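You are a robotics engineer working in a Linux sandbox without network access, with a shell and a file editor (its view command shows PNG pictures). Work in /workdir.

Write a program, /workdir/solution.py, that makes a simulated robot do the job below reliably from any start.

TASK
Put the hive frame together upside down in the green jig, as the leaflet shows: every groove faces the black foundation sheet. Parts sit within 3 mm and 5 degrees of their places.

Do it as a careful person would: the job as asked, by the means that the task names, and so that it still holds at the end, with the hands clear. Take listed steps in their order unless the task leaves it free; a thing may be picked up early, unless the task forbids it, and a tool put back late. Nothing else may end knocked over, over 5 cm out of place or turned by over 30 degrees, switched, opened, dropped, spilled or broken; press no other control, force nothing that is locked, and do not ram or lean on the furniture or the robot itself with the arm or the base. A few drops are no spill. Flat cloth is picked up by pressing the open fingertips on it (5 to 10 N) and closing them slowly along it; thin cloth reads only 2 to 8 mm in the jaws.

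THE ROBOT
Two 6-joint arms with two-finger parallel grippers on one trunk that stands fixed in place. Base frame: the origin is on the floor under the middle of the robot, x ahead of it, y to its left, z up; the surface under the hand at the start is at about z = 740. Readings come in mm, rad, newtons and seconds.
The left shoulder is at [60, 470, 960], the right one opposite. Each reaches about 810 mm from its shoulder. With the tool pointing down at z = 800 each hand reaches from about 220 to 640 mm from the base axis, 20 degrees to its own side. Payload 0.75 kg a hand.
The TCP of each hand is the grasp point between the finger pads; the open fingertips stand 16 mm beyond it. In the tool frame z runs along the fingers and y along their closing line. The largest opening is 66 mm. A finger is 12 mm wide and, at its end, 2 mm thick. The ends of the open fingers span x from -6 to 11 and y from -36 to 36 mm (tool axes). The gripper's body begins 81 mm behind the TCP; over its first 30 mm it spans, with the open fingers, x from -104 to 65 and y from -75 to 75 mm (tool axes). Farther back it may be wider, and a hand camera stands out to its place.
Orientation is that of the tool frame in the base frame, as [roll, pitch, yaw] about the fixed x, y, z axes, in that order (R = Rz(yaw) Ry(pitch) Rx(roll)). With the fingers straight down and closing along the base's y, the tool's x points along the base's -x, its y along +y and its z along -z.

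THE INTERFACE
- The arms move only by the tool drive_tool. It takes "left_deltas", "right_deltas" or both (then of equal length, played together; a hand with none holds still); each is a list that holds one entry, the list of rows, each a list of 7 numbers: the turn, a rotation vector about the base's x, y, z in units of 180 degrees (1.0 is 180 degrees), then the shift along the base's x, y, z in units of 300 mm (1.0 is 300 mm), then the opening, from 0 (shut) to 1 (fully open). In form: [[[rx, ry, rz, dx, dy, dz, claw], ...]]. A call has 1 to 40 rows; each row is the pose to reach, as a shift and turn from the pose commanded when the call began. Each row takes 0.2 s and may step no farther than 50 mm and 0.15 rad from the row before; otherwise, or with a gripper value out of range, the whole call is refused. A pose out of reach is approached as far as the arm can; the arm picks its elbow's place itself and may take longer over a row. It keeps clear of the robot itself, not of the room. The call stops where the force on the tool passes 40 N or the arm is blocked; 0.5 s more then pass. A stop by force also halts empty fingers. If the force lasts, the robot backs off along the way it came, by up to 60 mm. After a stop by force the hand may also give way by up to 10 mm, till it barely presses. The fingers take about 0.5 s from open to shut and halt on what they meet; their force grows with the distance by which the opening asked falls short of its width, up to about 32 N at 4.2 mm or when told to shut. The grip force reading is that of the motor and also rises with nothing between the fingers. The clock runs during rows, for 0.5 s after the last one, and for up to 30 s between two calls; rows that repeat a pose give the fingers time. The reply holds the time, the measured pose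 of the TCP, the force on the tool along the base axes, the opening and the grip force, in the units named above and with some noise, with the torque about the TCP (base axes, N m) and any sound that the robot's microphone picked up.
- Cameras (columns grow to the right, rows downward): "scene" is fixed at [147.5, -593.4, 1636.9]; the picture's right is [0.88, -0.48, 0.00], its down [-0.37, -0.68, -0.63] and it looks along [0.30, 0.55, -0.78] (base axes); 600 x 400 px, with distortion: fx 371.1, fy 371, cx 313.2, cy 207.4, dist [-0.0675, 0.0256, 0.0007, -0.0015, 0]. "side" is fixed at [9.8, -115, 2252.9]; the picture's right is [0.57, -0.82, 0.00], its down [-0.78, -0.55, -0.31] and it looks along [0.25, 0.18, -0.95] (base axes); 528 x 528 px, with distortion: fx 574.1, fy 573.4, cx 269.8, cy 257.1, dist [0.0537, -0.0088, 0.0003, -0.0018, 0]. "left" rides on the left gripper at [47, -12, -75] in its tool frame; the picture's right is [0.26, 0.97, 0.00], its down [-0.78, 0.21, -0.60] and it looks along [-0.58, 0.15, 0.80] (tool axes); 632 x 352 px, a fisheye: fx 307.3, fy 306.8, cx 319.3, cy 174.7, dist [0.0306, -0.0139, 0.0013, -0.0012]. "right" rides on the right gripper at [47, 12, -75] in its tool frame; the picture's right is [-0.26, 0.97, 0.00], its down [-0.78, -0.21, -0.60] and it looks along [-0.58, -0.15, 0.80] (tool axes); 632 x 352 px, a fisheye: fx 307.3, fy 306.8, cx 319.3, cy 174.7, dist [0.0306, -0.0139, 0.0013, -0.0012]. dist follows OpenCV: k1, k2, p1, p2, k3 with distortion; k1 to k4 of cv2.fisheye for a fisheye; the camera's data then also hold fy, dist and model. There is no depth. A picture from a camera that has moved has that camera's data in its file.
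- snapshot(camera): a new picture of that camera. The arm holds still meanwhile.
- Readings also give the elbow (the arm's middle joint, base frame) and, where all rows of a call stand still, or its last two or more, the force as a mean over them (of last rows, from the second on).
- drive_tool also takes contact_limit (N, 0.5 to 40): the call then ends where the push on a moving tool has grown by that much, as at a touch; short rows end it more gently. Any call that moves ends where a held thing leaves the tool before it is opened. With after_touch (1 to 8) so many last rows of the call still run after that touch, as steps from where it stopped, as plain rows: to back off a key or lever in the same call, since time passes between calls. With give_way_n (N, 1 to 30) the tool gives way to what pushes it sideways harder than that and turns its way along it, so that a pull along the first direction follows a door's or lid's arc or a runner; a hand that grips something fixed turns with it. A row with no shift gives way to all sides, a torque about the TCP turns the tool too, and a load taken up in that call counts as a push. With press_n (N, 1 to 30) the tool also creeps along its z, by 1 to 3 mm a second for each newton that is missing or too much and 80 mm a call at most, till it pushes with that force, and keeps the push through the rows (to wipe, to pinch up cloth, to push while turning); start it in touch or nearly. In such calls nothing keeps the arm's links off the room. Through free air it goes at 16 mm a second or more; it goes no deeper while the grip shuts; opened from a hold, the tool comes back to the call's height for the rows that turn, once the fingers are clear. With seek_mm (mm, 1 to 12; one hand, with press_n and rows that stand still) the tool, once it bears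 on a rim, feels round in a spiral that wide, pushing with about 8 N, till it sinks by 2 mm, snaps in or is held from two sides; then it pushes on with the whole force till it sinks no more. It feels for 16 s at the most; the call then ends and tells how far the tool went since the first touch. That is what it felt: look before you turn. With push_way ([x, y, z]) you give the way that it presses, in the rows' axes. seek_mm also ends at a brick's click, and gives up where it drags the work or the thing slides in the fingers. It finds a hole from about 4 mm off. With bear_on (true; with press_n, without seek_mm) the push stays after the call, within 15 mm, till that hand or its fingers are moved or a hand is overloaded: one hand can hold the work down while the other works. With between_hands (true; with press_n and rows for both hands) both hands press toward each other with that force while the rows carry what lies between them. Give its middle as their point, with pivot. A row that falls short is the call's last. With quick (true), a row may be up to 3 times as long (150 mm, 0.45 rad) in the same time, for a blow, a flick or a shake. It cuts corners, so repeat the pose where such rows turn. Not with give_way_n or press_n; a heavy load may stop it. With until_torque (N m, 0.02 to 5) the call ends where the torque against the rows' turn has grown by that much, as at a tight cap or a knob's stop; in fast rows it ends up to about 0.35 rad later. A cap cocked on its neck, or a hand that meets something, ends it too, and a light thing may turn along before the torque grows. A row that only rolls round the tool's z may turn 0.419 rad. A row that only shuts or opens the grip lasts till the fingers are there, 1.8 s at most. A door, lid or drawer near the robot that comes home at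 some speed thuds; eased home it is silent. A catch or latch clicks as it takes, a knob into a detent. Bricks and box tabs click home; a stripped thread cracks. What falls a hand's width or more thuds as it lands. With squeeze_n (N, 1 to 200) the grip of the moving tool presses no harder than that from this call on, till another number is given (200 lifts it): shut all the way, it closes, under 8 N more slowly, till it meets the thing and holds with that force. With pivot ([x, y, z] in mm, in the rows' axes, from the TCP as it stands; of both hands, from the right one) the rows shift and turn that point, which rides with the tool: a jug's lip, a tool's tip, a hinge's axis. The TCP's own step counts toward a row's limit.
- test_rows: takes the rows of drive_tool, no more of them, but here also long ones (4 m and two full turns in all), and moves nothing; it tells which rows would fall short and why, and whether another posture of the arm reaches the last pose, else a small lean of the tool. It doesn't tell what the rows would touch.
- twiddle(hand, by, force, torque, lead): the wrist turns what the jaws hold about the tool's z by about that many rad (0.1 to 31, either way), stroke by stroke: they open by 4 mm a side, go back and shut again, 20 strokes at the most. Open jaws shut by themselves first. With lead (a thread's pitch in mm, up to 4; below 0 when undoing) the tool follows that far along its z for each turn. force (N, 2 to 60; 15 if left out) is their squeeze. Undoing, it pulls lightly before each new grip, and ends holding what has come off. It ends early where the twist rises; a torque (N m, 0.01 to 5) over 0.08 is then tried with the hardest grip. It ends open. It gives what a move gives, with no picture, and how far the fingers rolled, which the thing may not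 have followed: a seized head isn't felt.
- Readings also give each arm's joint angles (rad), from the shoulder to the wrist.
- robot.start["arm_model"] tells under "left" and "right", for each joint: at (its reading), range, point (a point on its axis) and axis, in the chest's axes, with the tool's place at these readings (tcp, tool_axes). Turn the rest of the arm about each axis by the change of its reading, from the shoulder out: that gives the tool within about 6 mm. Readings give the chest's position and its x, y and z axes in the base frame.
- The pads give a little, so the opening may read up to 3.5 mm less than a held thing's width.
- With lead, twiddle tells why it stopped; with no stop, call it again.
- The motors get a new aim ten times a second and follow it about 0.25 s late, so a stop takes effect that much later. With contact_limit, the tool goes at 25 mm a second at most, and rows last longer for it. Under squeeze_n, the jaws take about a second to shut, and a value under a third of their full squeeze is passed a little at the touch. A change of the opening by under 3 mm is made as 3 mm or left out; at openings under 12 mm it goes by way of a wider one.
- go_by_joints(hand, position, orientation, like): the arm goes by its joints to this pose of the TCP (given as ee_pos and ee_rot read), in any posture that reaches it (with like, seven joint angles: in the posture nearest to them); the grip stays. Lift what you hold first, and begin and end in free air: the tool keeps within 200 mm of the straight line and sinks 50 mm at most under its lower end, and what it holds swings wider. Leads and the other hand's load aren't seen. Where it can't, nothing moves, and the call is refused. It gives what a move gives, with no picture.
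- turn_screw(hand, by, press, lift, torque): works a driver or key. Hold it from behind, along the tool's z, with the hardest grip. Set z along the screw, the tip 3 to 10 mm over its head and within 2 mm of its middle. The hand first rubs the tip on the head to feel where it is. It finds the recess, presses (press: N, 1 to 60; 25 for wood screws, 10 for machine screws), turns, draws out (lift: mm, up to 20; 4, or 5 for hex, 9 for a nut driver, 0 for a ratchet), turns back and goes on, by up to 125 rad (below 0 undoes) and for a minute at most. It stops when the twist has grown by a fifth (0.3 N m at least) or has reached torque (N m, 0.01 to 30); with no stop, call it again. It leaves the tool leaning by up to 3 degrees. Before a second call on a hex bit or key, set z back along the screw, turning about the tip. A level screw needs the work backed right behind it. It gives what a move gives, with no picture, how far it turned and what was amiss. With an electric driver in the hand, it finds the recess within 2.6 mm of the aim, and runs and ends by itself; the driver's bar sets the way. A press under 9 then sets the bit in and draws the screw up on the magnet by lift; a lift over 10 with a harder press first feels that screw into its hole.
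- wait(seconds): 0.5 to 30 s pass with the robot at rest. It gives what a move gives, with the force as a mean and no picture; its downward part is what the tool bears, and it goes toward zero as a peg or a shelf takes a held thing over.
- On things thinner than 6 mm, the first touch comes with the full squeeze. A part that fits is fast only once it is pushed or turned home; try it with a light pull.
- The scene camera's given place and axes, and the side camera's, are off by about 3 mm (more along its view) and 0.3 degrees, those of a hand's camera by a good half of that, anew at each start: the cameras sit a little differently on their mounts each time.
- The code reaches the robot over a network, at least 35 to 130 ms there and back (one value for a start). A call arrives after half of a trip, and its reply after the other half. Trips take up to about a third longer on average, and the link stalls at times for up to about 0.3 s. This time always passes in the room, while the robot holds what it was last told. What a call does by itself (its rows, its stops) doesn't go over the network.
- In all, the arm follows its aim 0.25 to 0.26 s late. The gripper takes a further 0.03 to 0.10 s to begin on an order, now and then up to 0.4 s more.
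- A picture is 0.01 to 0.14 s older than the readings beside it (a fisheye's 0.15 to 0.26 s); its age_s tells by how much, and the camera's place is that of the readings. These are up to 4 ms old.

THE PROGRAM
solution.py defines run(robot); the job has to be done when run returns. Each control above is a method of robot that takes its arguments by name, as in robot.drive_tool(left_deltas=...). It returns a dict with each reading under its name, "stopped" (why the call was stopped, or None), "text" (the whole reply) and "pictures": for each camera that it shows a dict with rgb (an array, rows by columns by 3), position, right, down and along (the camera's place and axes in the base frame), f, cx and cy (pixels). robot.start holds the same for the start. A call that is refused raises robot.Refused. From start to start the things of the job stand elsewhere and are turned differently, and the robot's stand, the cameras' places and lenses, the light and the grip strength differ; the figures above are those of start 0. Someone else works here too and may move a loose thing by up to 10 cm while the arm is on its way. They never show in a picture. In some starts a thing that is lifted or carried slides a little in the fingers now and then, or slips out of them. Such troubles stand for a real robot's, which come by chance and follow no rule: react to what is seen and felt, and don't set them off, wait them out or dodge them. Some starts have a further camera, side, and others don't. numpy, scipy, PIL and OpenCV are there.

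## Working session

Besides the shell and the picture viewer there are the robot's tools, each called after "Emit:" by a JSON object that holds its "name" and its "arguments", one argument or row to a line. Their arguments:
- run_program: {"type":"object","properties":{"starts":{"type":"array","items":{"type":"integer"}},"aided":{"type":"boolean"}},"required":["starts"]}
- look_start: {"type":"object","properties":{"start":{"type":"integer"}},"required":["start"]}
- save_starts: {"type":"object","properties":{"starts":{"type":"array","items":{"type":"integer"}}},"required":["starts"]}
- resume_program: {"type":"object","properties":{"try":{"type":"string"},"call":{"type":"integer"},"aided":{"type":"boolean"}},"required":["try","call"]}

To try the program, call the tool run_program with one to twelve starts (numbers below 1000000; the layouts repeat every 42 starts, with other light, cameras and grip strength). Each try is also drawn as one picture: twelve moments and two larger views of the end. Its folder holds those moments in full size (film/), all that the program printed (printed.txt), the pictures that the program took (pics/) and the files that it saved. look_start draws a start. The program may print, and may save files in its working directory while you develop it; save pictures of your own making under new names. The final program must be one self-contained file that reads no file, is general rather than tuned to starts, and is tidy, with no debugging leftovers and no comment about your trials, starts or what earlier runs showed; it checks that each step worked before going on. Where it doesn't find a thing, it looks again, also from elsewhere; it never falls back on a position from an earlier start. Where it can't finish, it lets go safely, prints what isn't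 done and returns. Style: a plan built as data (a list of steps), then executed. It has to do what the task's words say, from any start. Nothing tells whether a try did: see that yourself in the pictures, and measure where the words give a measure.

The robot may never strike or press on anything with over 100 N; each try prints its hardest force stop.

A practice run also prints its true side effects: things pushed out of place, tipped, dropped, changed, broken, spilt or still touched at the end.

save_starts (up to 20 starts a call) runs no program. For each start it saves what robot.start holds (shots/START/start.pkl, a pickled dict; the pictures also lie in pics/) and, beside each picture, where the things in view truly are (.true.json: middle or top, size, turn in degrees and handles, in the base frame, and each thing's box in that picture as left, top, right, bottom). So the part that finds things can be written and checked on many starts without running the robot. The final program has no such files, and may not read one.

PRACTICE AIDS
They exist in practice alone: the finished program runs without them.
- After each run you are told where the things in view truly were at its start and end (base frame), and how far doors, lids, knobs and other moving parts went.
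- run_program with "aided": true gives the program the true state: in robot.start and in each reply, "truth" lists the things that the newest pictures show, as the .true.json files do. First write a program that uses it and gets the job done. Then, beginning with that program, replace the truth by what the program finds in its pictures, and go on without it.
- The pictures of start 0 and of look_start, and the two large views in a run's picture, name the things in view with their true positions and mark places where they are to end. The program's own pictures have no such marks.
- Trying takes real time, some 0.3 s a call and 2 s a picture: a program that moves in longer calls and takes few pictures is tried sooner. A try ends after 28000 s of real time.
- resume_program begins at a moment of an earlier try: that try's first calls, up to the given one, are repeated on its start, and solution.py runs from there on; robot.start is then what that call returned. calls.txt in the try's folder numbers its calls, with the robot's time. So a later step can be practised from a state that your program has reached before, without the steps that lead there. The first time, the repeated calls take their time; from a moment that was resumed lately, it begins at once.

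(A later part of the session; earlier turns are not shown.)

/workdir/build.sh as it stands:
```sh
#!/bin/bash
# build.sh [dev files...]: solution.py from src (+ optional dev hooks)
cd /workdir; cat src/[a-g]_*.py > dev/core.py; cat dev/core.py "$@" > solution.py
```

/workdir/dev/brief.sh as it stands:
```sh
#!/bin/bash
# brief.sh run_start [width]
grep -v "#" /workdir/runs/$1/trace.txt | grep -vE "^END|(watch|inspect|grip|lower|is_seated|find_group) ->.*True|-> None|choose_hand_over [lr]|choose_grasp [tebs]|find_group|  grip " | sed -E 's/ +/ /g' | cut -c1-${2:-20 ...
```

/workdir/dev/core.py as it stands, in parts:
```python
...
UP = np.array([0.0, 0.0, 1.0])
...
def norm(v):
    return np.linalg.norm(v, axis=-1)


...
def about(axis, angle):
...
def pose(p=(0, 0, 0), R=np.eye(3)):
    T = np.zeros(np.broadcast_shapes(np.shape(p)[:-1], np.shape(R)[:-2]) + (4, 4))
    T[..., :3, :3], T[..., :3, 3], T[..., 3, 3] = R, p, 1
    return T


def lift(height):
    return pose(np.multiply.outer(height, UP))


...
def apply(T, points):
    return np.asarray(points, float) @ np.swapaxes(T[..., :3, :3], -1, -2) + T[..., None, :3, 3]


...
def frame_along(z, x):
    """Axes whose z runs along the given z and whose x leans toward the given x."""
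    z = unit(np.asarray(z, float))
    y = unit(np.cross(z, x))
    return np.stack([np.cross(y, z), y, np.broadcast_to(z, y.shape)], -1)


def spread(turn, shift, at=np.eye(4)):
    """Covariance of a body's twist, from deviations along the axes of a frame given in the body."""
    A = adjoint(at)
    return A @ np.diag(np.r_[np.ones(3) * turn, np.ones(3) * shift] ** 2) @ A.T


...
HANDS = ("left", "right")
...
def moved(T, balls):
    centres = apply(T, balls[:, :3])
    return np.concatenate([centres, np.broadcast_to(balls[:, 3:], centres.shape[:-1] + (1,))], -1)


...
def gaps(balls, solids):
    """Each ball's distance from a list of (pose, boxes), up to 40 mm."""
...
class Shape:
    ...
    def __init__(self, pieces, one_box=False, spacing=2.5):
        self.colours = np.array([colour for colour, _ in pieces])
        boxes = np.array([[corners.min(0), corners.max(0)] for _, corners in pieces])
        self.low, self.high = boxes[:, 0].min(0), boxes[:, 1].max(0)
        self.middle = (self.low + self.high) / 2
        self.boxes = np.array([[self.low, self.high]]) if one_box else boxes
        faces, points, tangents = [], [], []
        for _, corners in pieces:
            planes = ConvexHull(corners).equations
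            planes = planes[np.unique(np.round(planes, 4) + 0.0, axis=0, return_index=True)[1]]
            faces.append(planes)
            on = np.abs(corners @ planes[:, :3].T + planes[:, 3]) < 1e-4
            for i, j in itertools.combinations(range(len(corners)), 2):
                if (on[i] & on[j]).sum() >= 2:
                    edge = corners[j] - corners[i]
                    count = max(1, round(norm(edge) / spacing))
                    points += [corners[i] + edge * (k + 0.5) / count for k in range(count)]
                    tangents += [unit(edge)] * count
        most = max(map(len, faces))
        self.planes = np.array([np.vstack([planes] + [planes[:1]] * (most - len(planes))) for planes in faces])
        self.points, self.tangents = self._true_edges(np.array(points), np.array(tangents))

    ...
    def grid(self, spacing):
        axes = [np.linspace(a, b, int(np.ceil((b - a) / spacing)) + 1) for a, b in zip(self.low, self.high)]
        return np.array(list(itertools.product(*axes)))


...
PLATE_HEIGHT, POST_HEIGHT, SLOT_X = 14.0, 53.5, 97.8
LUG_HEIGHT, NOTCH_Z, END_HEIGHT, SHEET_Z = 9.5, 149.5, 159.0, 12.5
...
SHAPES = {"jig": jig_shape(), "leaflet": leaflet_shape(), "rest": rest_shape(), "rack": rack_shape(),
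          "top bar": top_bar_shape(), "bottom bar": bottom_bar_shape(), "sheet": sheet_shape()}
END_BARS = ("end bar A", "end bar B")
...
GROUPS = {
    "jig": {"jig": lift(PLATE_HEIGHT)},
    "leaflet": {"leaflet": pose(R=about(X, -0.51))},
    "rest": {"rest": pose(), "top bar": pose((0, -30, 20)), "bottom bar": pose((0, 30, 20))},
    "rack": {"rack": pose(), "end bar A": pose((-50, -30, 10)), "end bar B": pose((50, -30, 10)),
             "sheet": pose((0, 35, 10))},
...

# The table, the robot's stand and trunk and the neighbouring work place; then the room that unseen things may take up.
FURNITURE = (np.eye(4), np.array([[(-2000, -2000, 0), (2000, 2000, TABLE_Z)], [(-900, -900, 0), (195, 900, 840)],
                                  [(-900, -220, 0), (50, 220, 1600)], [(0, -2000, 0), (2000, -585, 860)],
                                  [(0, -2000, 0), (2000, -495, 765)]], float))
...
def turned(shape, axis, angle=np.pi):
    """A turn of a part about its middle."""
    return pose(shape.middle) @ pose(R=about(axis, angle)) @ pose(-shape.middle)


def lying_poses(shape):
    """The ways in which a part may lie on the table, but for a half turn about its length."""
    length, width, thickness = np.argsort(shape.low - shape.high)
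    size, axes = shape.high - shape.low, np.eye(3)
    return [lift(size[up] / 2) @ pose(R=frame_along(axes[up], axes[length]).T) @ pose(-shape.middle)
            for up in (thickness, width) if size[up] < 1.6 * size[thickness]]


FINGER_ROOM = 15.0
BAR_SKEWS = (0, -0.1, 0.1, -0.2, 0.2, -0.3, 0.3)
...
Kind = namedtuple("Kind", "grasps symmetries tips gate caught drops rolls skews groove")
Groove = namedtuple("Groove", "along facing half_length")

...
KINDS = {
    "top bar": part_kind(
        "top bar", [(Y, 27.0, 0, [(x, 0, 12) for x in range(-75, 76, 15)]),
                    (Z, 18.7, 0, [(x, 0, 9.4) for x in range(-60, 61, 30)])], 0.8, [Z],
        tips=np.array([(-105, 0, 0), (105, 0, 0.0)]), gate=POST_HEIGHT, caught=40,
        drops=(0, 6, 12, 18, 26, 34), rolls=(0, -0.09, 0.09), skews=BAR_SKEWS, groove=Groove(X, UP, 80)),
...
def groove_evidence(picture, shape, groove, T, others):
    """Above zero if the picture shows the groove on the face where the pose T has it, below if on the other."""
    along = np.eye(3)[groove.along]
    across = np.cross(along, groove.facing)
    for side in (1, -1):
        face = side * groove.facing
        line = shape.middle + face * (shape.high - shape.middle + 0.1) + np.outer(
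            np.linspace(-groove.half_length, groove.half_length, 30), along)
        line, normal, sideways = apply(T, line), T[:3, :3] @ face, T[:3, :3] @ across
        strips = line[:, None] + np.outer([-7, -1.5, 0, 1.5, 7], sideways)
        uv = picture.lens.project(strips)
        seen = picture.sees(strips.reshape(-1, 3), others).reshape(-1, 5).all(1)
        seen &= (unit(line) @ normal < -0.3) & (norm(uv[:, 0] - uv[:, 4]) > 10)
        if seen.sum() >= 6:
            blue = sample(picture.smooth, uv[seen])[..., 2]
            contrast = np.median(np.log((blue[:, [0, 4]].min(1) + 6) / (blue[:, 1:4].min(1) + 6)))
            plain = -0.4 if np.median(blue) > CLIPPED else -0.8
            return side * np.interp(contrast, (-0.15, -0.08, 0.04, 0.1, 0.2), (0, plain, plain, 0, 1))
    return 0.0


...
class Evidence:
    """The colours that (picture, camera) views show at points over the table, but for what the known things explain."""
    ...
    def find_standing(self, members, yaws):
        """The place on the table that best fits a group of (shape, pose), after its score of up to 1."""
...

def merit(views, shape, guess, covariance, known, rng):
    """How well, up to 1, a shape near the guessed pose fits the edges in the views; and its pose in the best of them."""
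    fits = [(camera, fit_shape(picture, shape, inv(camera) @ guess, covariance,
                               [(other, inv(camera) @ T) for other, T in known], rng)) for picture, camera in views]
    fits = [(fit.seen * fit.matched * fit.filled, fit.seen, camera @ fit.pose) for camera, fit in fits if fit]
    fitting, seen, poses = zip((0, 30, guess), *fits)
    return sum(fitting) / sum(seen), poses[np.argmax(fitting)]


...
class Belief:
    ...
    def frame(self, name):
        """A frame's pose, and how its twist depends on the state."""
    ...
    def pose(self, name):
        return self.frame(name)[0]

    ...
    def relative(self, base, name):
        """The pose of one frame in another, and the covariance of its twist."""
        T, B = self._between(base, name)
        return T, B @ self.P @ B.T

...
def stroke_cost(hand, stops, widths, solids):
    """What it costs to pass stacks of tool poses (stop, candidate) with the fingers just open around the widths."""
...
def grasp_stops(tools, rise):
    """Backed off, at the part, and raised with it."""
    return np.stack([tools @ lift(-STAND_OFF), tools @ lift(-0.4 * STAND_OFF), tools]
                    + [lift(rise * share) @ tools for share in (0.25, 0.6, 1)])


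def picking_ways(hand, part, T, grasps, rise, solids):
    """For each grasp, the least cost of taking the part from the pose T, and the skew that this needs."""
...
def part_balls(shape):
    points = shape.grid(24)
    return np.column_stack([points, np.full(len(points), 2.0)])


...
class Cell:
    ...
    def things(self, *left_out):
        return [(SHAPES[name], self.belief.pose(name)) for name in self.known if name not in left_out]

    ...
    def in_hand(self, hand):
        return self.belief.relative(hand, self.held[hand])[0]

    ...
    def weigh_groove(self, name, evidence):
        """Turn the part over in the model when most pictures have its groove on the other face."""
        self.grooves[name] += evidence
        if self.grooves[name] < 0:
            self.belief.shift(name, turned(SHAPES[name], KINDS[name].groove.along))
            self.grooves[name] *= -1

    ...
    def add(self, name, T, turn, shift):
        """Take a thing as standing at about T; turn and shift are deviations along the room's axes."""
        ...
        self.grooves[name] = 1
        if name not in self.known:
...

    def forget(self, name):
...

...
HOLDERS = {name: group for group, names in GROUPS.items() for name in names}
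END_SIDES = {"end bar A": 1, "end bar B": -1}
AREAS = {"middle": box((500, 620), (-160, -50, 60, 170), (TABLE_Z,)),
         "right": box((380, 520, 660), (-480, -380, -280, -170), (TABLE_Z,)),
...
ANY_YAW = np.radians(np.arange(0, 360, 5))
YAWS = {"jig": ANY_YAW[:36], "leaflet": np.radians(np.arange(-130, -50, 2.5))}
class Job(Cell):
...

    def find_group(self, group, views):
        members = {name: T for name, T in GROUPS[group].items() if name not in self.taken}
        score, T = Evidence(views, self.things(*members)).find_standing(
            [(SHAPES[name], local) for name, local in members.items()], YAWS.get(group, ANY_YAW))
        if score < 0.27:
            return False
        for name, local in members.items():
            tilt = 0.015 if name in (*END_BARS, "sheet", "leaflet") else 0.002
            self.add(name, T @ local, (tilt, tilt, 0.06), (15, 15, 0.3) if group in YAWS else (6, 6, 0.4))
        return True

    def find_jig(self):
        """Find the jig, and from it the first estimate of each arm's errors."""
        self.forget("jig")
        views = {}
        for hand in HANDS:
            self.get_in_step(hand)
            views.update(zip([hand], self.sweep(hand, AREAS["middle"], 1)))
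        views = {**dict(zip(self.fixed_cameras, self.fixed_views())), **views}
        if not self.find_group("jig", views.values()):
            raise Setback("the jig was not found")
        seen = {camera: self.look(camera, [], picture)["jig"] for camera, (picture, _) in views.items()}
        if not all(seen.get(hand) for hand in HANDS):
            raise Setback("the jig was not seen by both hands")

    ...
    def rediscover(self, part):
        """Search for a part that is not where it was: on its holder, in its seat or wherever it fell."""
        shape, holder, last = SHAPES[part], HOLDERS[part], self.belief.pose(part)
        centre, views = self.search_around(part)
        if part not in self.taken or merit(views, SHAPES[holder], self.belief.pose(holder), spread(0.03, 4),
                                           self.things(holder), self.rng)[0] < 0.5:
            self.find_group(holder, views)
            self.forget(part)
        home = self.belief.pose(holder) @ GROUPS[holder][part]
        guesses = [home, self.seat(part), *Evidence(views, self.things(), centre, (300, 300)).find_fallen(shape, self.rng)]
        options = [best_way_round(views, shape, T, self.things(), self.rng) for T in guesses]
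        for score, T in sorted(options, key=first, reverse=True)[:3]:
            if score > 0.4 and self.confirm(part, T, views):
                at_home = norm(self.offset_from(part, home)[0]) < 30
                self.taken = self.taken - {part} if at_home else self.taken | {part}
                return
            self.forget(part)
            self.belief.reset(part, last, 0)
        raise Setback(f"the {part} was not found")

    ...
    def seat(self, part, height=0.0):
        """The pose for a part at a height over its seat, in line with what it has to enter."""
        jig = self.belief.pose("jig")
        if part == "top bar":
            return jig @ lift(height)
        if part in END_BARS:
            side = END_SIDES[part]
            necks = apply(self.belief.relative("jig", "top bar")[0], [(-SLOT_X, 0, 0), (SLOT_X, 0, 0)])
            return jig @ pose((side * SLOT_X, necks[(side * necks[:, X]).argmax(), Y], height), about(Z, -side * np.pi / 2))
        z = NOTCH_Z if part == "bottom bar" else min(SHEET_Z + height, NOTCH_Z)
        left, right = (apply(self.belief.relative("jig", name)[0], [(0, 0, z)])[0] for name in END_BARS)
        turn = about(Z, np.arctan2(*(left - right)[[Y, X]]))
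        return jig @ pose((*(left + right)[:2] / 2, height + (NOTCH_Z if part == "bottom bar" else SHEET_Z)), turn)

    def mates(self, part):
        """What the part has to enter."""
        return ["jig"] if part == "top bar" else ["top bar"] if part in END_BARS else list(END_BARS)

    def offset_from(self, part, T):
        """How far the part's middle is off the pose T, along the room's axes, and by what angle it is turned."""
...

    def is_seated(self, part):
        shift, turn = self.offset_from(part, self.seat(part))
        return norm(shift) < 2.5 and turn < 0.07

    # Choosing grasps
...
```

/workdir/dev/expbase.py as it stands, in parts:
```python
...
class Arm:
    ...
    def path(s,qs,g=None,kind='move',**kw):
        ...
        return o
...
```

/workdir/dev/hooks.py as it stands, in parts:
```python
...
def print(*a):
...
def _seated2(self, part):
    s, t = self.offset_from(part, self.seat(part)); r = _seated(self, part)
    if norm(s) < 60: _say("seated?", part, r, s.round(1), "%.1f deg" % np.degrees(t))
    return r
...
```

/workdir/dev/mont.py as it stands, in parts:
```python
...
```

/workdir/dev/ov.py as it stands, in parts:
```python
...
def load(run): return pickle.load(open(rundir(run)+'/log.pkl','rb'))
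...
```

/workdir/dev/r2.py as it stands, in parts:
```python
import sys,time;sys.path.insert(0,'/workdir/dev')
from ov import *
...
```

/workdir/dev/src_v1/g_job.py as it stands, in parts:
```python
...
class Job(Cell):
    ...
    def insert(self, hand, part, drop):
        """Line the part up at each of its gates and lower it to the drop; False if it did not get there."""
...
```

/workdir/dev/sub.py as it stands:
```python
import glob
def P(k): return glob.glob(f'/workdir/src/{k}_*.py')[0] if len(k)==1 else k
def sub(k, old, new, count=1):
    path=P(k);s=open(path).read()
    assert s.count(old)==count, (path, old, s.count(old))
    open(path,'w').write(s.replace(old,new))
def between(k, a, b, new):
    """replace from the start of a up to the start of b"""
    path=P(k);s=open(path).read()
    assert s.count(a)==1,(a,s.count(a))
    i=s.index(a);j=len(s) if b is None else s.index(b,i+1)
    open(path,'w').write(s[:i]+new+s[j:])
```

```bash
cd /workdir; cat > /tmp/e2.py <<'EOF'
import sys;sys.path.insert(0,'/workdir/dev')
from sub import *
between('g','    def find_group(','    def find_jig(','''    def fitting(self, poses, views):
        """How well, up to 1, things near the given poses fit the views."""
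        scene = {name: (SHAPES[name], T) for name, T in poses.items()}
        return np.mean([merit(views, *scene[name], spread(0.04, 5),
                              self.things(*poses) + [scene[other] for other in poses if other != name], self.rng)[0]
                        for name in poses])

    def find_group(self, group, views):
        """Look for a holder with its parts. One that is known is only taken as moved if the new place fits better."""
        members = {name: T for name, T in GROUPS[group].items() if name not in self.taken}
        score, T = Evidence(views, self.things(*members)).find_standing(
            [(SHAPES[name], local) for name, local in members.items()], YAWS.get(group, ANY_YAW))
        poses = {name: T @ local for name, local in members.items()}
        if score < 0.27 or (group in self.known and self.fitting(poses, views) < 0.1 + self.fitting(
                {name: self.belief.pose(name) for name in members}, views)):
            return False
        for name, T in poses.items():
            tilt = 0.015 if name in (*END_BARS, "sheet", "leaflet") else 0.002
            self.add(name, T, (tilt, tilt, 0.06), (15, 15, 0.3) if group in YAWS else (6, 6, 0.4))
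        return True

''')
sub('g','''        if part not in self.taken or merit(views, SHAPES[holder], self.belief.pose(holder), spread(0.03, 4),
                                           self.things(holder), self.rng)[0] < 0.5:
            self.find_group(holder, views)
            self.forget(part)
''','''        self.find_group(holder, views)
        self.forget(part)
''')
EOF
python /tmp/e2.py; dev/brief.sh 022_start24 260 | sed -n '150,230p' | grep -v "height [sb]"; ls runs/022_start24; cat runs/022_start24/printed.txt | tail -20
```

```text
[1046.5 c431] creep left True q3 1.86 turn [-0.1 -0. -0.1] (-7.6 27.8 33) (-6.2 23.5 29) (-4.6 19.8 25) (-5.1 17.3 21) (-3.9 12.7 14) (-2.1 7.6 10) (-0.4 4.1 7) (-0.1 0.6 1) (-0.0 -0.2 1)
[1050.3 c434] lift_clear left sheet
[1050.3 c434] inspect right sheet
[1056.1 c436] put left sheet Way(c=0.12 s=3 roll=0.00 drop=0)
[1056.1 c436] park right
[1068.4 c439] watch right sheet 0.5 4
[1088.1 c447] lower left sheet Way(c=0.12 s=0 roll=0.00 drop=0)
[1097.0 c452] creep left True q3 0.91 turn [ 0.1 -0.1 0.1] (1.3 0.5 20) (0.1 0.4 14) (0.7 0.0 10) (-0.1 0.1 3) (0.6 -0.2 -1)
[1149.9 c480] creep left True q3 1.28 turn [ 0.1 -0.1 -0.3] (-1.3 0.3 78) (0.8 0.3 74) (1.0 0.2 69) (0.7 0.1 63) (-0.9 -0.1 59) (0.2 -0.9 53) (-0.2 -0.7 47) (-0.1 -0.3 41) (0.2 -0.3 34) (-0.2 -0.1 28) (0.4 -0.6 22) (-0.1 1.8 13) (-0.5 1.1 7) (-1.2 -0.3 1)
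[1149.9 c481] watch right sheet 1.0 2
[1162.2 c485] height -> 1.5 (0.0s cpu)
[1162.2 c485] height -> 1.5 (0.0s cpu)
[1162.2 c485] let_go left 2.6
[1166.7 c488] watch right sheet 0.5 3
[1188.7 c495] seated? sheet False [ 0.7 1.4 -2.7] 0.8 deg
Trying to slide in the sheet: the sheet is not in its seat.
[1188.7 c495] locate sheet
[1188.7 c495] inspect left sheet
[1193.0 c498] seated? sheet False [ 1.1 1.5 -2.6] 0.4 deg
[1193.0 c498] choose_grasp -> (left, G(p=[ 23. -0. 130.] z=[-0.6 0. -0.8] x=[-0.8 0. 0.6] w=3.0 c=0.42)) (4.6s cpu)
[1193.0 c498] close_in left sheet G(p=[ 23. -0. 130.] z=[-0.6 0. -0.8] x=[-0.8 0. 0.6] w=3.0 c=0.42) 0.0
[1222.7 c511] creep left True q3 1.28 turn [-0.2 -0.2 0.2] (1.3 29.4 36) (-0.2 25.2 33) (0.1 23.0 29) (1.4 19.9 27) (-1.7 17.8 19) (-1.3 13.7 15) (-0.6 9.9 11) (0.2 5.2 6) (0.8 1.6 1) (0.7 -0.5 1)
[1229.7 c514] lift_clear left sheet
[1229.7 c514] inspect right sheet
[1240.0 c517] put left sheet Way(c=0.13 s=0 roll=0.00 drop=0)
[1240.0 c517] park right
[1246.6 c520] watch right sheet 0.5 4
[1268.7 c528] lower left sheet Way(c=0.12 s=0 roll=0.00 drop=0)
[1278.1 c533] creep left True q3 0.91 turn [0. 0.1 0.1] (0.9 1.0 21) (0.3 1.4 13) (-0.1 0.6 6) (0.2 -0.2 3) (-0.0 -0.0 -2)
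[1329.0 c561] creep left True q3 1.28 turn [ 0.2 -0.2 0.3] (0.1 1.1 77) (1.2 -0.0 74) (0.0 -0.4 68) (0.0 -0.6 62) (0.4 -0.3 56) (-0.3 -0.4 49) (0.7 0.1 43) (-0.1 0.2 35) (-2.3 0.6 27) (-1.8 0.3 21) (0.8 0.4 16) (1.3 0.3 11) (1.2 -0.4 6) (0.7 0.1 -0)
[1329.0 c562] watch right sheet 1.0 2
[1336.2 c565] height -> -0.3 (0.0s cpu)
[1336.2 c565] height -> -0.3 (0.0s cpu)
[1336.2 c565] let_go left 2.6
[1340.5 c568] watch right sheet 0.5 3
[1351.1 c574] seated? sheet True [ 0.2 1.6 -1.6] 1.3 deg
[1351.1 c574] locate bottom bar
[1351.1 c574] inspect right bottom bar
[1355.6 c576] choose_grasp -> (right, G(p=[33. -0. 13.] z=[-0.3 0. -0.9] x=[-0.9 0. 0.3] w=25.2 c=0.29)) (3.1s cpu)
[1355.6 c576] close_in right bottom bar G(p=[33. -0. 13.] z=[-0.3 0. -0.9] x=[-0.9 0. 0.3] w=25.2 c=0.29) 0.0
[1382.8 c588] creep right True q3 1.68 turn [ 0.1 0.1 -0.2] (-8.8 -13.2 44) (-7.1 -11.7 40) (-6.6 -10.4 34) (-6.1 -8.8 28) (-5.3 -6.3 22) (-3.1 -5.2 17) (-2.9 -2.9 11) (-1.6 -2.2 6) (0.3 -0.8 0)
[1386.6 c591] lift_clear right bottom bar
[1386.6 c591] inspect left bottom bar
[1395.0 c594] choose_hand_over -> (G(p=[-32. -0. 6.] z=[ 0.8 0. -0.6] x=[0.6 0. 0.8] w=25.2 c=0.13), T[423.3 -28. 899.6]) (1.7s cpu)
[1395.0 c594] hand_over right bottom bar G(p=[-32. -0. 6.] z=[ 0.8 0. -0.6] x=[0.6 0. 0.8] w=25.2 c=0.13) T[423.3 -28. 899.6]
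[1395.0 c594] park left
[1404.8 c596] inspect left bottom bar
[1411.1 c598] close_in left bottom bar G(p=[-32. -0. 6.] z=[ 0.8 0. -0.6] x=[0.6 0. 0.8] w=25.2 c=0.13)
[1443.4 c612] creep left True q3 1.42 turn [-0. -0.2 0.2] (-4.6 30.0 41) (-4.2 27.5 36) (-3.5 24.0 31) (-2.2 19.9 27) (-2.8 16.6 22) (-2.6 13.5 17) (-0.9 9.8 12) (-1.3 5.2 8) (-0.5 1.9 4) (-0.4 0.8 -0)
[1445.0 c613] let_go right 24.4
[1449.0 c615] put left bottom bar Way(c=0.00 s=1 roll=0.00 drop=0)
[1452.9 c617] watch right bottom bar 0.5 4
[1472.1 c626] lower left bottom bar Way(c=0.00 s=0 roll=0.00 drop=0)
[1482.3 c631] creep left True q3 1.35 turn [ 0.1 -0.2 -0.4] (0.4 0.6 24) (-0.7 0.6 19) (0.1 0.1 13) (-0.8 0.2 6) (-0.3 0.1 -0)
[1490.2 c637] creep left True q3 1.38 turn [-0. -0.3 0.1] (-0.4 0.8 13) (0.7 0.1 10) (-0.4 0.2 3) (0.3 0.1 1)
[1490.2 c638] watch right bottom bar 1.0 2
[1501.5 c642] height -> 0.6 (0.0s cpu)
[1501.5 c642] height -> 0.6 (0.0s cpu)
[1501.5 c642] let_go left 24.4
[1505.8 c645] watch right bottom bar 0.5 3
[1520.5 c651] seated? bottom bar True [-0.1 -1.8 -0.2] 0.3 deg
[1520.5 c651] seated? top bar True [ 1. 0.1 -0.1] 1.1 deg
[1520.5 c651] seated? end bar A True [-0.9 -1.6 0.5] 1.8 deg
[1520.5 c651] seated? end bar B True [-0.1 -0.9 0. ] 0.4 deg
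[1520.5 c651] seated? bottom bar True [-0.1 -1.8 -0.2] 0.3 deg
[1520.5 c651] park left
[1525.8 c652] park right
The frame is together.
calls.txt
film
film.png
log.pkl
mov.pkl
pics
printed.txt
solution.py
trace.txt
[85 c38] DROPPED top bar right [455.8, -183.5, 822.5] 0.0
[85 c38] Trying to lay in the top bar: the top bar left the right hand.
[694 c281] Trying to stand the right end bar on it: the end bar B did not go in.
[830 c338] Trying to stand the right end bar on it: the end bar B did not go in.
[962 c400] DROPPED sheet left [470.1, 481.1, 899.5] 0.0
[962 c400] Trying to slide in the sheet: the sheet left the left hand.
[1189 c495] Trying to slide in the sheet: the sheet is not in its seat.
[1529 c653] The frame is together.
```

```bash
cd /workdir; cat > /tmp/e3.py <<'EOF'
import sys;sys.path.insert(0,'/workdir/dev')
from sub import *
sub('b','''# The table, the robot's stand''','''# Where the parts belong, in the jig's frame.
PLACES = {"top bar": pose(), "sheet": lift(SHEET_Z), "bottom bar": lift(NOTCH_Z),
          "end bar A": pose((SLOT_X, 0, 0), about(Z, -np.pi / 2)), "end bar B": pose((-SLOT_X, 0, 0), about(Z, np.pi / 2))}

# The table, the robot's stand''')
sub('g','''END_SIDES = {"end bar A": 1, "end bar B": -1}
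''','')
between('g','''        jig = self.belief.pose("jig")
        if part == "top bar":''','    def mates(','''        T = lift(height) @ PLACES[part]
        if part in END_BARS:
            necks = apply(self.belief.relative("jig", "top bar")[0], [(-SLOT_X, 0, 0), (SLOT_X, 0, 0)])
            T[Y, 3] = necks[norm(necks - T[:3, 3]).argmin(), Y]
        elif part != "top bar":
            entry = [(0, 0, min(T[Z, 3], NOTCH_Z))]
            a, b = (apply(self.belief.relative("jig", name)[0], entry)[0] for name in END_BARS)
            T = pose((a + b) / 2 * [1, 1, 0], about(Z, np.arctan2(*(a - b)[[Y, X]]))) @ T
        return self.belief.pose("jig") @ T

''')
sub('g','''        shift, turn = self.offset_from(part, self.seat(part))
        return norm(shift) < 2.5 and turn < 0.07
''','''        """Whether the part is in its place. It can't have sunk into its seat, so seeming a little low doesn't count."""
        shift, turn = self.offset_from(part, self.belief.pose("jig") @ PLACES[part])
        return norm(shift - np.clip(shift[Z], -2.5, 0) * UP) < 2.5 and turn < 0.07
''')
EOF
python /tmp/e3.py; sed -i 's/s, t = self.offset_from(part, self.seat(part)); r/s, t = self.offset_from(part, self.belief.pose("jig") @ PLACES[part]); r/' dev/hooks.py; ./build.sh dev/hooks.py; dev/brief.sh 022_start45 160 | grep -v height | sed -n '40,90p'; python dev/ov.py 22_45 a.png 1.5 2 70 71 72 73
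```

```text
[ 345.1 c140] creep left True q3 1.45 turn [-0.1 -0.2 -0.4] (-1.0 -0.5 45) (-0.8 -0.7 39) (-0.8 -0.8 34) (-0.6 -1.0 28) (-0.6 -0.8 22) (-0.8 -0.2 16) (0.1 -1.2 
[ 349.1 c143] lift_clear left end bar A
[ 349.1 c143] inspect right end bar A
[ 353.5 c145] choose_hand_over -> (G(p=[ 0. -0. 140.] z=[-0.2 0. -1. ] x=[-1. 0. 0.2] w=9.6 c=0.16), T[350.1 129.2 924.6]) (0.8s cpu)
[ 353.5 c145] hand_over left end bar A G(p=[ 0. -0. 140.] z=[-0.2 0. -1. ] x=[-1. 0. 0.2] w=9.6 c=0.16) T[350.1 129.2 924.6]
[ 353.5 c145] park right
[ 361.3 c147] inspect right end bar A
[ 366.8 c149] close_in right end bar A G(p=[ 0. -0. 140.] z=[-0.2 0. -1. ] x=[-1. 0. 0.2] w=9.6 c=0.16)
[ 392.9 c162] creep right True q3 0.97 turn [-0. -0.2 0.1] (21.5 -34.5 23) (19.2 -30.5 22) (17.3 -27.4 18) (14.7 -23.5 14) (11.4 -18.5 12) (8.6 -14.1 9) (6.0 -9
[ 394.5 c163] let_go left 34.7
[ 398.3 c165] choose_hand_over -> (G(p=[-8. -0. 75.] z=[ 1. 0. -0.2] x=[-0.2 0. -1. ] w=9.6 c=0.29), T[374.8 -63.9 834.7]) (0.4s cpu)
[ 398.3 c165] hand_over right end bar A G(p=[-8. -0. 75.] z=[ 1. 0. -0.2] x=[-0.2 0. -1. ] w=9.6 c=0.29) T[374.8 -63.9 834.7]
[ 404.1 c166] inspect left end bar A
[ 409.6 c169] close_in left end bar A G(p=[-8. -0. 75.] z=[ 1. 0. -0.2] x=[-0.2 0. -1. ] w=9.6 c=0.29)
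[ 433.1 c181] creep left True q3 1.33 turn [-0.1 -0. -0. ] (-3.2 36.7 27) (-3.7 32.2 23) (-1.9 28.2 19) (-2.1 23.4 16) (-1.3 18.3 13) (-1.3 13.7 10) (-1.2 8.8 6
[ 434.7 c182] let_go right 9.6
[ 439.1 c184] put left end bar A Way(c=0.34 s=0 roll=0.00 drop=0)
[ 447.0 c186] watch right end bar A 0.5 4
[ 460.8 c193] lower left end bar A Way(c=0.19 s=0 roll=0.00 drop=0)
[ 469.4 c197] creep left True q3 1.69 turn [-0.1 0. 0.2] (0.9 0.3 18) (-0.8 -0.8 13) (-0.3 0.2 7) (-0.2 0.3 0)
[ 493.8 c212] creep left True q3 1.65 turn [ 0. -0.3 0.2] (0.7 0.2 59) (-0.3 0.2 53) (-0.0 0.6 47) (0.8 0.2 40) (-0.4 0.3 35) (0.8 -0.4 29) (-0.8 -0.2 23) (-0.4
[ 493.8 c213] watch right end bar A 1.0 2
[ 498.7 c216] let_go left 9.4
[ 502.9 c219] watch right end bar A 0.5 3
[ 519.6 c225] seated? end bar A True [-0.2 -0.3 -0. ] 0.4 deg
[ 519.6 c225] locate end bar B
[ 519.6 c225] inspect left end bar B
[ 528.6 c228] inspect -> False (1.4s cpu)
[ 528.6 c228] rediscover end bar B
[ 528.6 c228] back_off left
[ 533.2 c229] back_off right
[ 537.0 c230] park right
[ 557.5 c239] confirm end bar B T[433.4 307.8 762.3] list
[ 595.1 c243] inspect left end bar B
[ 609.1 c249] confirm -> True (6.3s cpu)
Trying to stand the right end bar on it: the end bar B can't be gripped where it is.
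[ 609.1 c249] locate end bar B
[ 609.1 c249] inspect left end bar B
Trying to stand the right end bar on it: the end bar B can't be gripped where it is.
[ 609.1 c250] locate end bar B
[ 609.1 c250] inspect left end bar B
Trying to stand the right end bar on it: the end bar B can't be gripped where it is.
[ 613.8 c252] locate end bar B
[ 613.8 c252] inspect left end bar B
Trying to stand the right end bar on it: the end bar B can't be gripped where it is.
[ 613.8 c253] locate end bar B
[ 613.8 c253] inspect left end bar B
Trying to stand the right end bar on it: the end bar B can't be gripped where it is.
[ 613.8 c254] locate end bar B
[ 613.8 c254] inspect left end bar B
Trying to stand the right end bar on it: the end bar B can't be gripped where it is.
```

View /workdir/view/a.png

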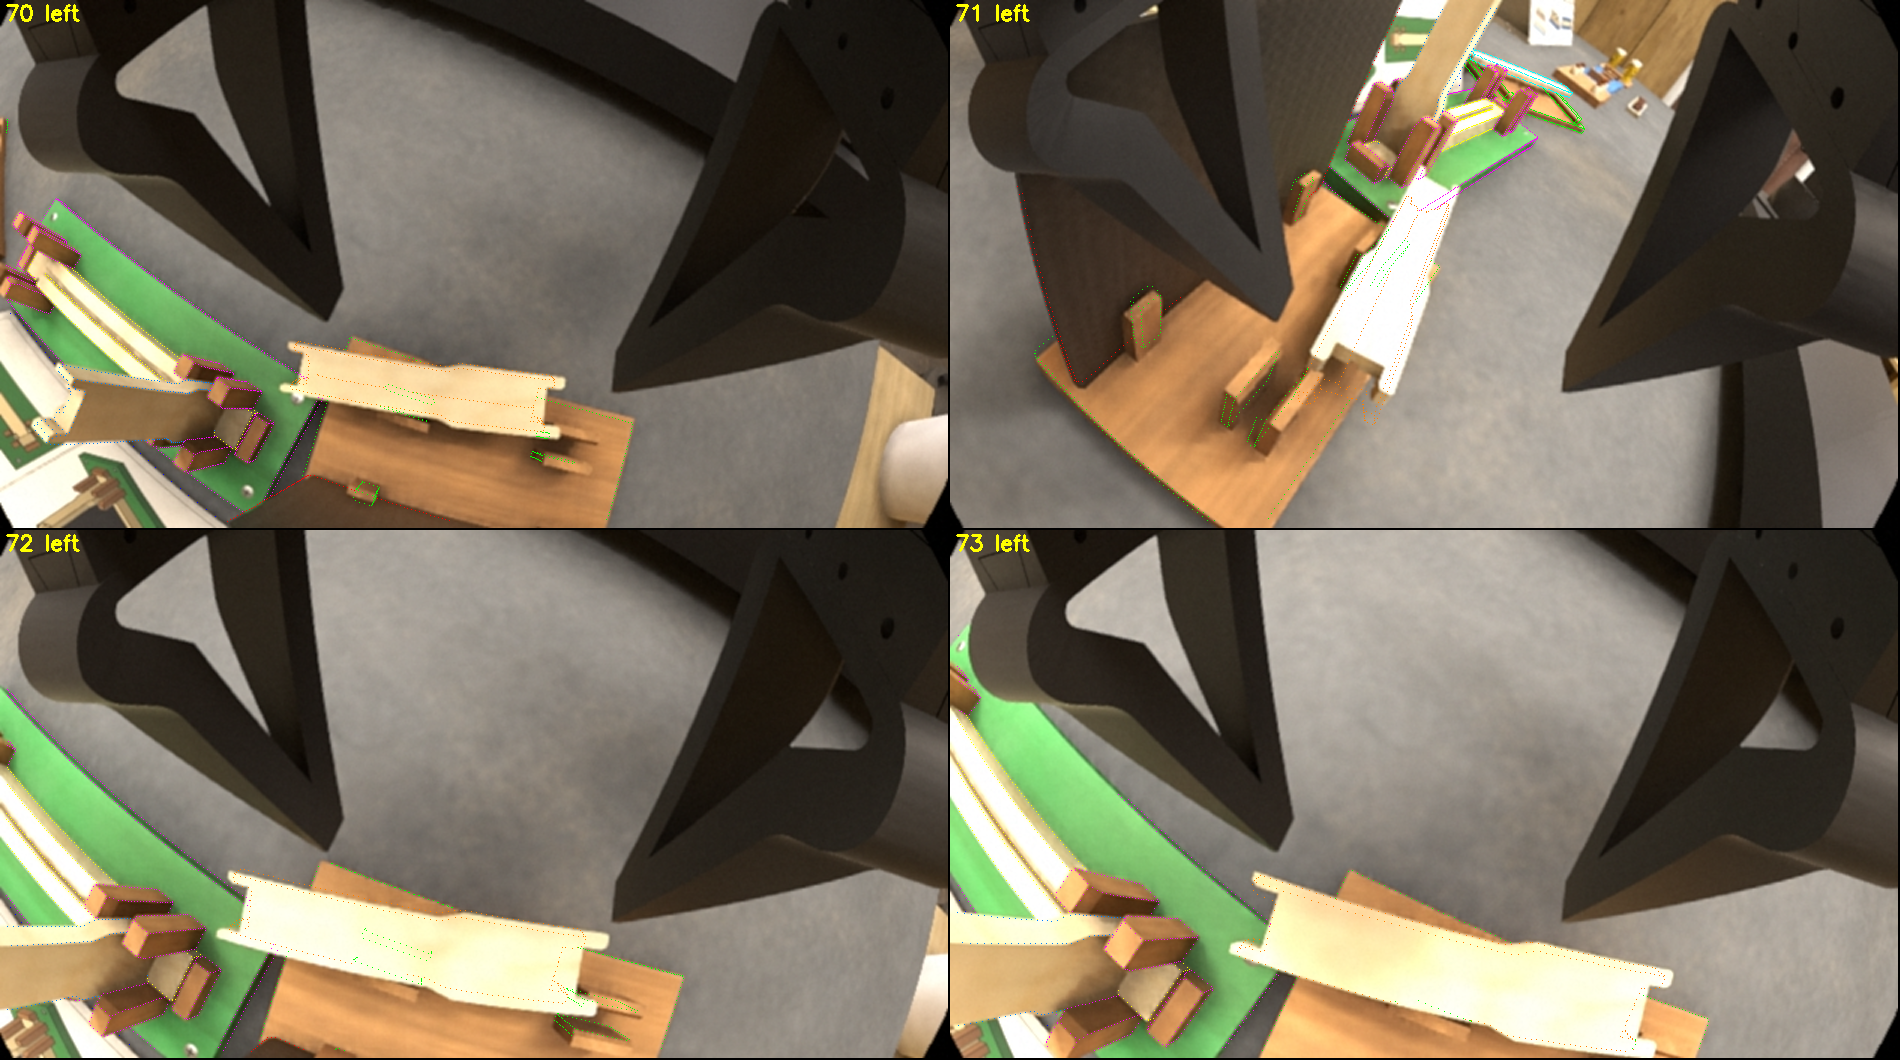

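```bash
cd /workdir; grep -n "skew" src/*.py
```

```text
src/b_shapes.py:211:Kind = namedtuple("Kind", "grasps symmetries tips gate caught drops rolls skews groove")
src/b_shapes.py:242:# skews: how aslant the fingers may take it.
src/b_shapes.py:248:        drops=(0, 6, 12, 18, 26, 34), rolls=(0, -0.09, 0.09), skews=BAR_SKEWS, groove=Groove(X, UP, 80)),
src/b_shapes.py:253:        drops=(0,), rolls=(0, -0.05, 0.05), skews=BAR_SKEWS, groove=Groove(X, -UP, 80)),
src/b_shapes.py:258:        drops=(0, 12, 24, 36, 50), rolls=(0,), skews=(0, -0.08, 0.08), groove=None),
src/b_shapes.py:265:    drops=(0,), rolls=(0,), skews=(0,), groove=Groove(Z, np.array([0, -1.0, 0]), 55))))
src/e_plan.py:90:    """For each grasp, the least cost of taking the part from the pose T, and the skew that this needs."""
src/e_plan.py:91:    shape, skews = SHAPES[part], np.array(KINDS[part].skews)
src/e_plan.py:92:    costs = np.full((len(skews), len(grasps.cost)), np.inf)
src/e_plan.py:93:    for k, skew in enumerate(skews):
src/e_plan.py:94:        least = SKEW_COST * abs(skew) * norm((shape.high - shape.middle)[[Y, Z]])
src/e_plan.py:96:        stops = grasp_stops(T @ turned(shape, X, skew) @ grasps.tool[some], rise)
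src/e_plan.py:98:    return costs.min(0), skews[costs.argmin(0)]
src/f_robot.py:369:    def grip(self, hand, part, width, skew):
src/f_robot.py:374:        self.belief.shift(part, turned(SHAPES[part], X, skew))
src/f_robot.py:376:        self.belief.loosen(part, spread(0.2 * abs(skew), 10 * abs(skew)))
src/g_job.py:247:    def close_in(self, hand, part, grasp, skew=0):
src/g_job.py:250:            return self.belief.pose(part) @ turned(SHAPES[part], X, skew) @ grasp.tool @ lift(-back)
src/g_job.py:258:        if not (self.creep(hand, tool(0), tool(0)[:3, Z]) and self.grip(hand, part, grasp.width, skew)):
```

```bash
cd /workdir; grep -n "high - \|low - " src/*.py
```

```text
src/a_geometry.py:236:            a, b = (low - origin) / way, (high - origin) / way
src/b_shapes.py:48:        a, b = (self.low - origins) / rays, (self.high - origins) / rays
src/b_shapes.py:63:        areas = 1 / (self.high - self.low)
src/b_shapes.py:202:    length, width, thickness = np.argsort(shape.low - shape.high)
src/b_shapes.py:203:    size, axes = shape.high - shape.low, np.eye(3)
src/c_vision.py:292:        line = shape.middle + face * (shape.high - shape.middle + 0.1) + np.outer(
src/c_vision.py:311:        grid, size = shape.grid(12) - shape.middle, shape.high - shape.low
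src/c_vision.py:321:        step = max(5.0, np.sqrt((high - low)[:2].prod() / 900))
src/c_vision.py:381:        size, grid = shape.high - shape.low, shape.grid(14) - shape.middle
src/c_vision.py:409:    length, width, thickness = np.argsort(shape.low - shape.high)
src/c_vision.py:410:    if (shape.high - shape.low)[width] > 100:
src/e_plan.py:94:        least = SKEW_COST * abs(skew) * norm((shape.high - shape.middle)[[Y, Z]])
src/f_robot.py:271:                T, size = self.in_hand(hand), SHAPES[name].high - SHAPES[name].low
src/g_job.py:90:        reach = 0.85 * (shape.high - shape.middle)
src/g_job.py:153:        hand, broad_side = self.nearer_hand(part), T[:3, (shape.high - shape.low).argmin()]
```

```bash
cd /workdir; cat > /tmp/e4.py <<'EOF'
import sys;sys.path.insert(0,'/workdir/dev')
from sub import *
sub('b','''        self.middle = (self.low + self.high) / 2
''','''        self.middle, self.size = (self.low + self.high) / 2, self.high - self.low
        self.thin_axis, self.wide_axis, self.long_axis = np.argsort(self.size)
''')
sub('b','areas = 1 / (self.high - self.low)','areas = 1 / self.size')
between('b','def lying_poses(','FINGER_ROOM =','''def rolled(shape, angle):
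    return turned(shape, shape.long_axis, angle)


def lying_poses(shape):
    """The ways in which a part may lie on the table, but for a half turn about its length."""
    axes = np.eye(3)
    return [lift(shape.size[up] / 2) @ pose(R=frame_along(axes[up], axes[shape.long_axis]).T) @ pose(-shape.middle)
            for up in (shape.thin_axis, shape.wide_axis) if shape.size[up] < 1.6 * shape.size.min()]


''')
sub('b','drops=(0,), rolls=(0,), skews=(0,), groove=Groove(Z, np.array([0, -1.0, 0]), 55))))','drops=(0,), rolls=(0,), skews=BAR_SKEWS, groove=Groove(np.array([0, -1.0, 0]), 55))))')
sub('b','Groove(X, UP, 80)','Groove(UP, 80)');sub('b','Groove(X, -UP, 80)','Groove(-UP, 80)')
sub('b','"along facing half_length"','"facing half_length"')
sub('c','along = np.eye(3)[groove.along]','along = np.eye(3)[shape.long_axis]')
sub('c','face * (shape.high - shape.middle + 0.1)','face * (shape.size / 2 + 0.1)')
sub('c','shape.grid(12) - shape.middle, shape.high - shape.low','shape.grid(12) - shape.middle, shape.size')
sub('c','size, grid = shape.high - shape.low, shape','size, grid = shape.size, shape')
between('c','    length, width, thickness = np.argsort','def merit(','''    if shape.size[shape.wide_axis] > 100:
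        return [(T, spread(0.06, 5, pose(shape.middle)))]
    covariance = spread(np.where(np.arange(3) == shape.long_axis, 0.22, 0.04), 5, pose(shape.middle))
    return [(T @ rolled(shape, roll) @ turned(shape, shape.thin_axis, end_over_end), covariance)
            for roll in np.arange(8) * np.pi / 4 for end_over_end in (0, np.pi)]


''')
sub('e','norm((shape.high - shape.middle)[[Y, Z]])','norm(np.delete(shape.size, shape.long_axis)) / 2')
sub('e','turned(shape, X, skew)','rolled(shape, skew)')
sub('f','turned(SHAPES[part], X, skew)','rolled(SHAPES[part], skew)')
sub('g','turned(SHAPES[part], X, skew)','rolled(SHAPES[part], skew)')
sub('f','turned(SHAPES[name], KINDS[name].groove.along)','rolled(SHAPES[name], np.pi)')
sub('f','''                T, size = self.in_hand(hand), SHAPES[name].high - SHAPES[name].low
''','''                T, size = self.in_hand(hand), SHAPES[name].size
''')
sub('g','reach = 0.85 * (shape.high - shape.middle)','reach = 0.42 * shape.size')
sub('g','T[:3, (shape.high - shape.low).argmin()]','T[:3, shape.thin_axis]')
EOF
python /tmp/e4.py; ./build.sh dev/hooks.py; grep -n "groove.along" dev/*.py | grep -v core; cat > dev/g2.py <<'EOF'
import sys,time;sys.path.insert(0,'/workdir/dev')
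from ov import *
L=load('22_45');e=L[76];P={n:e['eye']@T for n,T in e['after'].items()};part='end bar B'
solids=[FURNITURE]+[(T,SHAPES[n].boxes) for n,T in P.items() if n!=part]
g=KINDS[part].grasps
for h in HANDS:
    c,s=picking_ways(h,part,P[part],g,50,solids);t=c+g.cost;k=np.argsort(t)[:3]
    print(h,np.isfinite(c).sum(),t[k],s[k],g.width[k])
EOF
python dev/g2.py
```

```text
dev/gr.py:13:                along=np.eye(3)[groove.along];across=np.cross(along,groove.facing)
dev/last_exp_solution.py:764:    along = np.eye(3)[groove.along]
dev/last_exp_solution.py:1432:            self.belief.shift(name, half_turn(SHAPES[name], KINDS[name].groove.along))
left 512 [1.6 1.6 1.6] [-0.1 -0.1 -0.1] [9.6 9.6 9.6]
right 0 [inf inf inf] [0. 0. 0.] [9.6 9.6 9.6]
```

```bash
cd /workdir; cat >> dev/g2.py <<'EOF'
for i in range(72,len(L)):
    e=L[i]
    if 'after' not in e: continue
    P={n:e['eye']@T for n,T in e['after'].items()}
    solids=[FURNITURE]+[(T,SHAPES[n].boxes) for n,T in P.items() if n!=part]
    balls=moved(P[part],part_balls(SHAPES[part]))
    rise=next((h for h in range(40,170,10) if gaps(moved(lift(h),balls),solids).min()>14),170)
    c,s=picking_ways('left',part,P[part],g,rise,solids);t=c+g.cost;k=np.argsort(t)[:3]
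    print(i,apply(P[part],[SHAPES[part].middle])[0].round(),P[part][:3,2].round(2),P[part][:3,1].round(2),rise,np.isfinite(c).sum(),(np.isfinite(c)&(s==0)).sum(),t[k],s[k],g.width[k])
EOF
python dev/g2.py; grep -n "end bar B:" runs/022_start45/trace.txt | tail -14
```

```text
left 512 [1.6 1.6 1.6] [-0.1 -0.1 -0.1] [9.6 9.6 9.6]
right 0 [inf inf inf] [0. 0. 0.] [9.6 9.6 9.6]
72 [463. 231. 767.] [ 0.3 -0.9  0. ] [0.3 0.1 0.9] 50 160 0 [3.  3.1 3.2] [-0.2 -0.2 -0.2] [9.6 9.6 9.6]
73 [463. 234. 779.] [ 0.3 -0.9  0. ] [0.3 0.1 0.9] 40 453 0 [2.1 2.1 2.2] [-0.1 -0.1 -0.1] [9.6 9.6 9.6]
74 [462. 234. 785.] [ 0.3 -0.9  0. ] [0.3 0.1 0.9] 40 497 0 [1.3 1.3 1.3] [-0.1 -0.1 -0.1] [9.6 9.6 9.6]
75 [461. 234. 784.] [ 0.3 -0.9 -0. ] [0.3 0.1 0.9] 40 530 0 [1.5 1.5 1.5] [-0.1 -0.1 -0.1] [9.6 9.6 9.6]
76 [463. 233. 784.] [ 0.3 -0.9 -0. ] [0.3 0.1 0.9] 40 512 0 [1.6 1.6 1.6] [-0.1 -0.1 -0.1] [9.6 9.6 9.6]
77 [463. 233. 784.] [ 0.3 -0.9 -0. ] [0.3 0.1 1. ] 40 512 0 [1.6 1.6 1.7] [-0.1 -0.1 -0.1] [9.6 9.6 9.6]
78 [463. 233. 784.] [ 0.3 -0.9 -0. ] [0.3 0.1 1. ] 40 511 0 [1.8 1.8 1.8] [-0.1 -0.1 -0.1] [9.6 9.6 9.6]
79 [463. 233. 785.] [ 0.3 -0.9 -0. ] [0.3 0.1 1. ] 40 525 0 [1.9 1.9 2. ] [-0.1 -0.1 -0.1] [9.6 9.6 9.6]
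80 [463. 233. 785.] [ 0.3 -0.9 -0. ] [0.3 0.1 1. ] 40 525 0 [2.  2.  2.1] [-0.1 -0.1 -0.1] [9.6 9.6 9.6]
81 [463. 233. 785.] [ 0.3 -0.9 -0. ] [0.3 0.1 1. ] 40 525 0 [2.2 2.2 2.2] [-0.1 -0.1 -0.2] [9.6 9.6 9.6]
100:[ 187.8 c85]       #30 left end bar B: True n94 m0.93 f1.00 s1 moved [ 1.6 -4.3 -0.4] g2.0
110:[ 194.6 c87]     #31 left end bar B: True n77 m0.81 f1.00 s0 moved [0.1 0.1 0.1] g2.0
117:[ 215.9 c99]   #32 left end bar B: True n85 m0.76 f1.00 s0 moved [-0.6 -0.1 -0.1] g2.0
254:[ 528.6 c228]       #64 left end bar B: False n119 m0.03 f0.71 s0 | n119 m0.04 f0.73 s0 | n116 m0.38 f0.99 s7 moved [0. 0. 0.] g2.0
274:[ 603.1 c245]           #72 left end bar B: None n172 m0.46 f0.98 s3 | n171 m0.39 f0.99 s4 | n179 m0.59 f0.99 s5 moved [0. 0. 0.] g0.0
280:[ 605.7 c247]           #73 left end bar B: True n142 m0.55 f0.97 s3 | n160 m0.70 f0.98 s8 | n171 m0.68 f0.98 s7 moved [ -4.7   1.5 -11.4] g0.8
283:[ 609.1 c249]           #74 left end bar B: True n206 m0.80 f1.00 s20 moved [-3.7  4.3 -2.8] g1.6
292:[ 609.1 c250]       #75 left end bar B: True n172 m0.68 f1.00 s1 | n172 m0.86 f0.99 s2 moved [ 1. -0.  1.] g2.4
299:[ 613.8 c252]       #76 left end bar B: True n186 m0.48 f0.97 s7 | n184 m0.65 f0.97 s1 | n184 m0.77 f0.97 s1 moved [ 1.  -1.2 -1.6] g3.2
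306:[ 613.8 c253]       #77 left end bar B: True n188 m0.77 f0.98 s0 moved [ 0.   0.  -0.1] g4.0
313:[ 613.8 c254]       #78 left end bar B: True n180 m0.79 f0.98 s0 moved [-0.1  0.  -0.1] g4.8
320:[ 613.8 c255]       #79 left end bar B: True n182 m0.81 f0.98 s0 moved [-0.1  0.  -0.1] g5.6
327:[ 613.8 c256]       #80 left end bar B: True n180 m0.80 f0.98 s0 moved [-0.  0. -0.] g6.4
334:[ 613.8 c257]       #81 left end bar B: True n180 m0.80 f0.98 s0 moved [-0.  0. -0.] g7.2
```

```bash
cd /workdir; cat > dev/g3.py <<'EOF'
import sys,time;sys.path.insert(0,'/workdir/dev')
from ov import *
L=load('22_45');e=L[76];P={n:e['eye']@T for n,T in e['after'].items()};part='end bar B'
solids=[FURNITURE]+[(T,SHAPES[n].boxes) for n,T in P.items() if n!=part]
g=KINDS[part].grasps;print(len(g.cost),SHAPES[part].long_axis,P[part].round(2))
for sk in BAR_SKEWS:
    tools=P[part]@rolled(SHAPES[part],sk)@g.tool
    c=stroke_cost('left',grasp_stops(tools,40),g.width,solids);k=np.argsort(c+g.cost)[0]
    print(sk,[(w,int(np.isfinite(c[g.width==w]).sum())) for w in np.unique(g.width)],tools[k][:3].round(1).tolist())
EOF
python dev/g3.py
```

```text
2838 2 [[  0.9   0.3   0.3 436.6]
 [  0.3   0.1  -0.9 308.2]
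 [ -0.3   0.9  -0.  787.5]
 [  0.    0.    0.    1. ]]
0 [(np.float64(9.6), 0), (np.float64(28.4), 0), (np.float64(35.0), 0)] [[0.3, 0.3, -0.9, 447.1], [-0.9, 0.1, -0.3, 284.4], [-0.0, 1.0, 0.3, 785.9]]
-0.1 [(np.float64(9.6), 129), (np.float64(28.4), 0), (np.float64(35.0), 0)] [[0.5, -0.4, 0.8, 439.0], [-0.9, -0.1, 0.5, 279.8], [-0.1, -0.9, -0.4, 789.5]]
0.1 [(np.float64(9.6), 0), (np.float64(28.4), 0), (np.float64(35.0), 8)] [[0.3, -0.9, 0.2, 449.2], [-0.4, -0.3, -0.8, 275.3], [0.8, 0.2, -0.5, 790.0]]
-0.2 [(np.float64(9.6), 361), (np.float64(28.4), 0), (np.float64(35.0), 0)] [[-0.6, 0.5, 0.7, 454.8], [0.8, 0.1, 0.6, 252.4], [0.2, 0.9, -0.4, 786.1]]
0.2 [(np.float64(9.6), 0), (np.float64(28.4), 0), (np.float64(35.0), 31)] [[0.3, -0.9, 0.2, 442.5], [-0.6, -0.3, -0.7, 293.2], [0.7, 0.1, -0.7, 792.0]]
-0.3 [(np.float64(9.6), 415), (np.float64(28.4), 0), (np.float64(35.0), 0)] [[-0.7, 0.5, 0.5, 455.1], [0.7, 0.2, 0.7, 252.1], [0.3, 0.8, -0.5, 786.1]]
0.3 [(np.float64(9.6), 0), (np.float64(28.4), 10), (np.float64(35.0), 84)] [[0.2, -0.9, 0.2, 450.2], [-0.6, -0.3, -0.7, 270.0], [0.7, 0.0, -0.7, 787.2]]
```

```bash
cd /workdir; export OMP_NUM_THREADS=1; (timeout 500 python dev/fake.py 3 > /tmp/f3.txt 2>&1 &) ; timeout 500 python dev/fake.py 8 > /tmp/f8.txt 2>&1; sleep 20; grep -E "Trying|Error|Traceback|together|Not done|seated" /tmp/f3.txt /tmp/f8.txt | head -40
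```

```text
/tmp/f3.txt:Traceback (most recent call last):
/tmp/f3.txt:AttributeError: 'Groove' object has no attribute 'along'
/tmp/f8.txt:Traceback (most recent call last):
/tmp/f8.txt:AttributeError: 'Groove' object has no attribute 'along'
```

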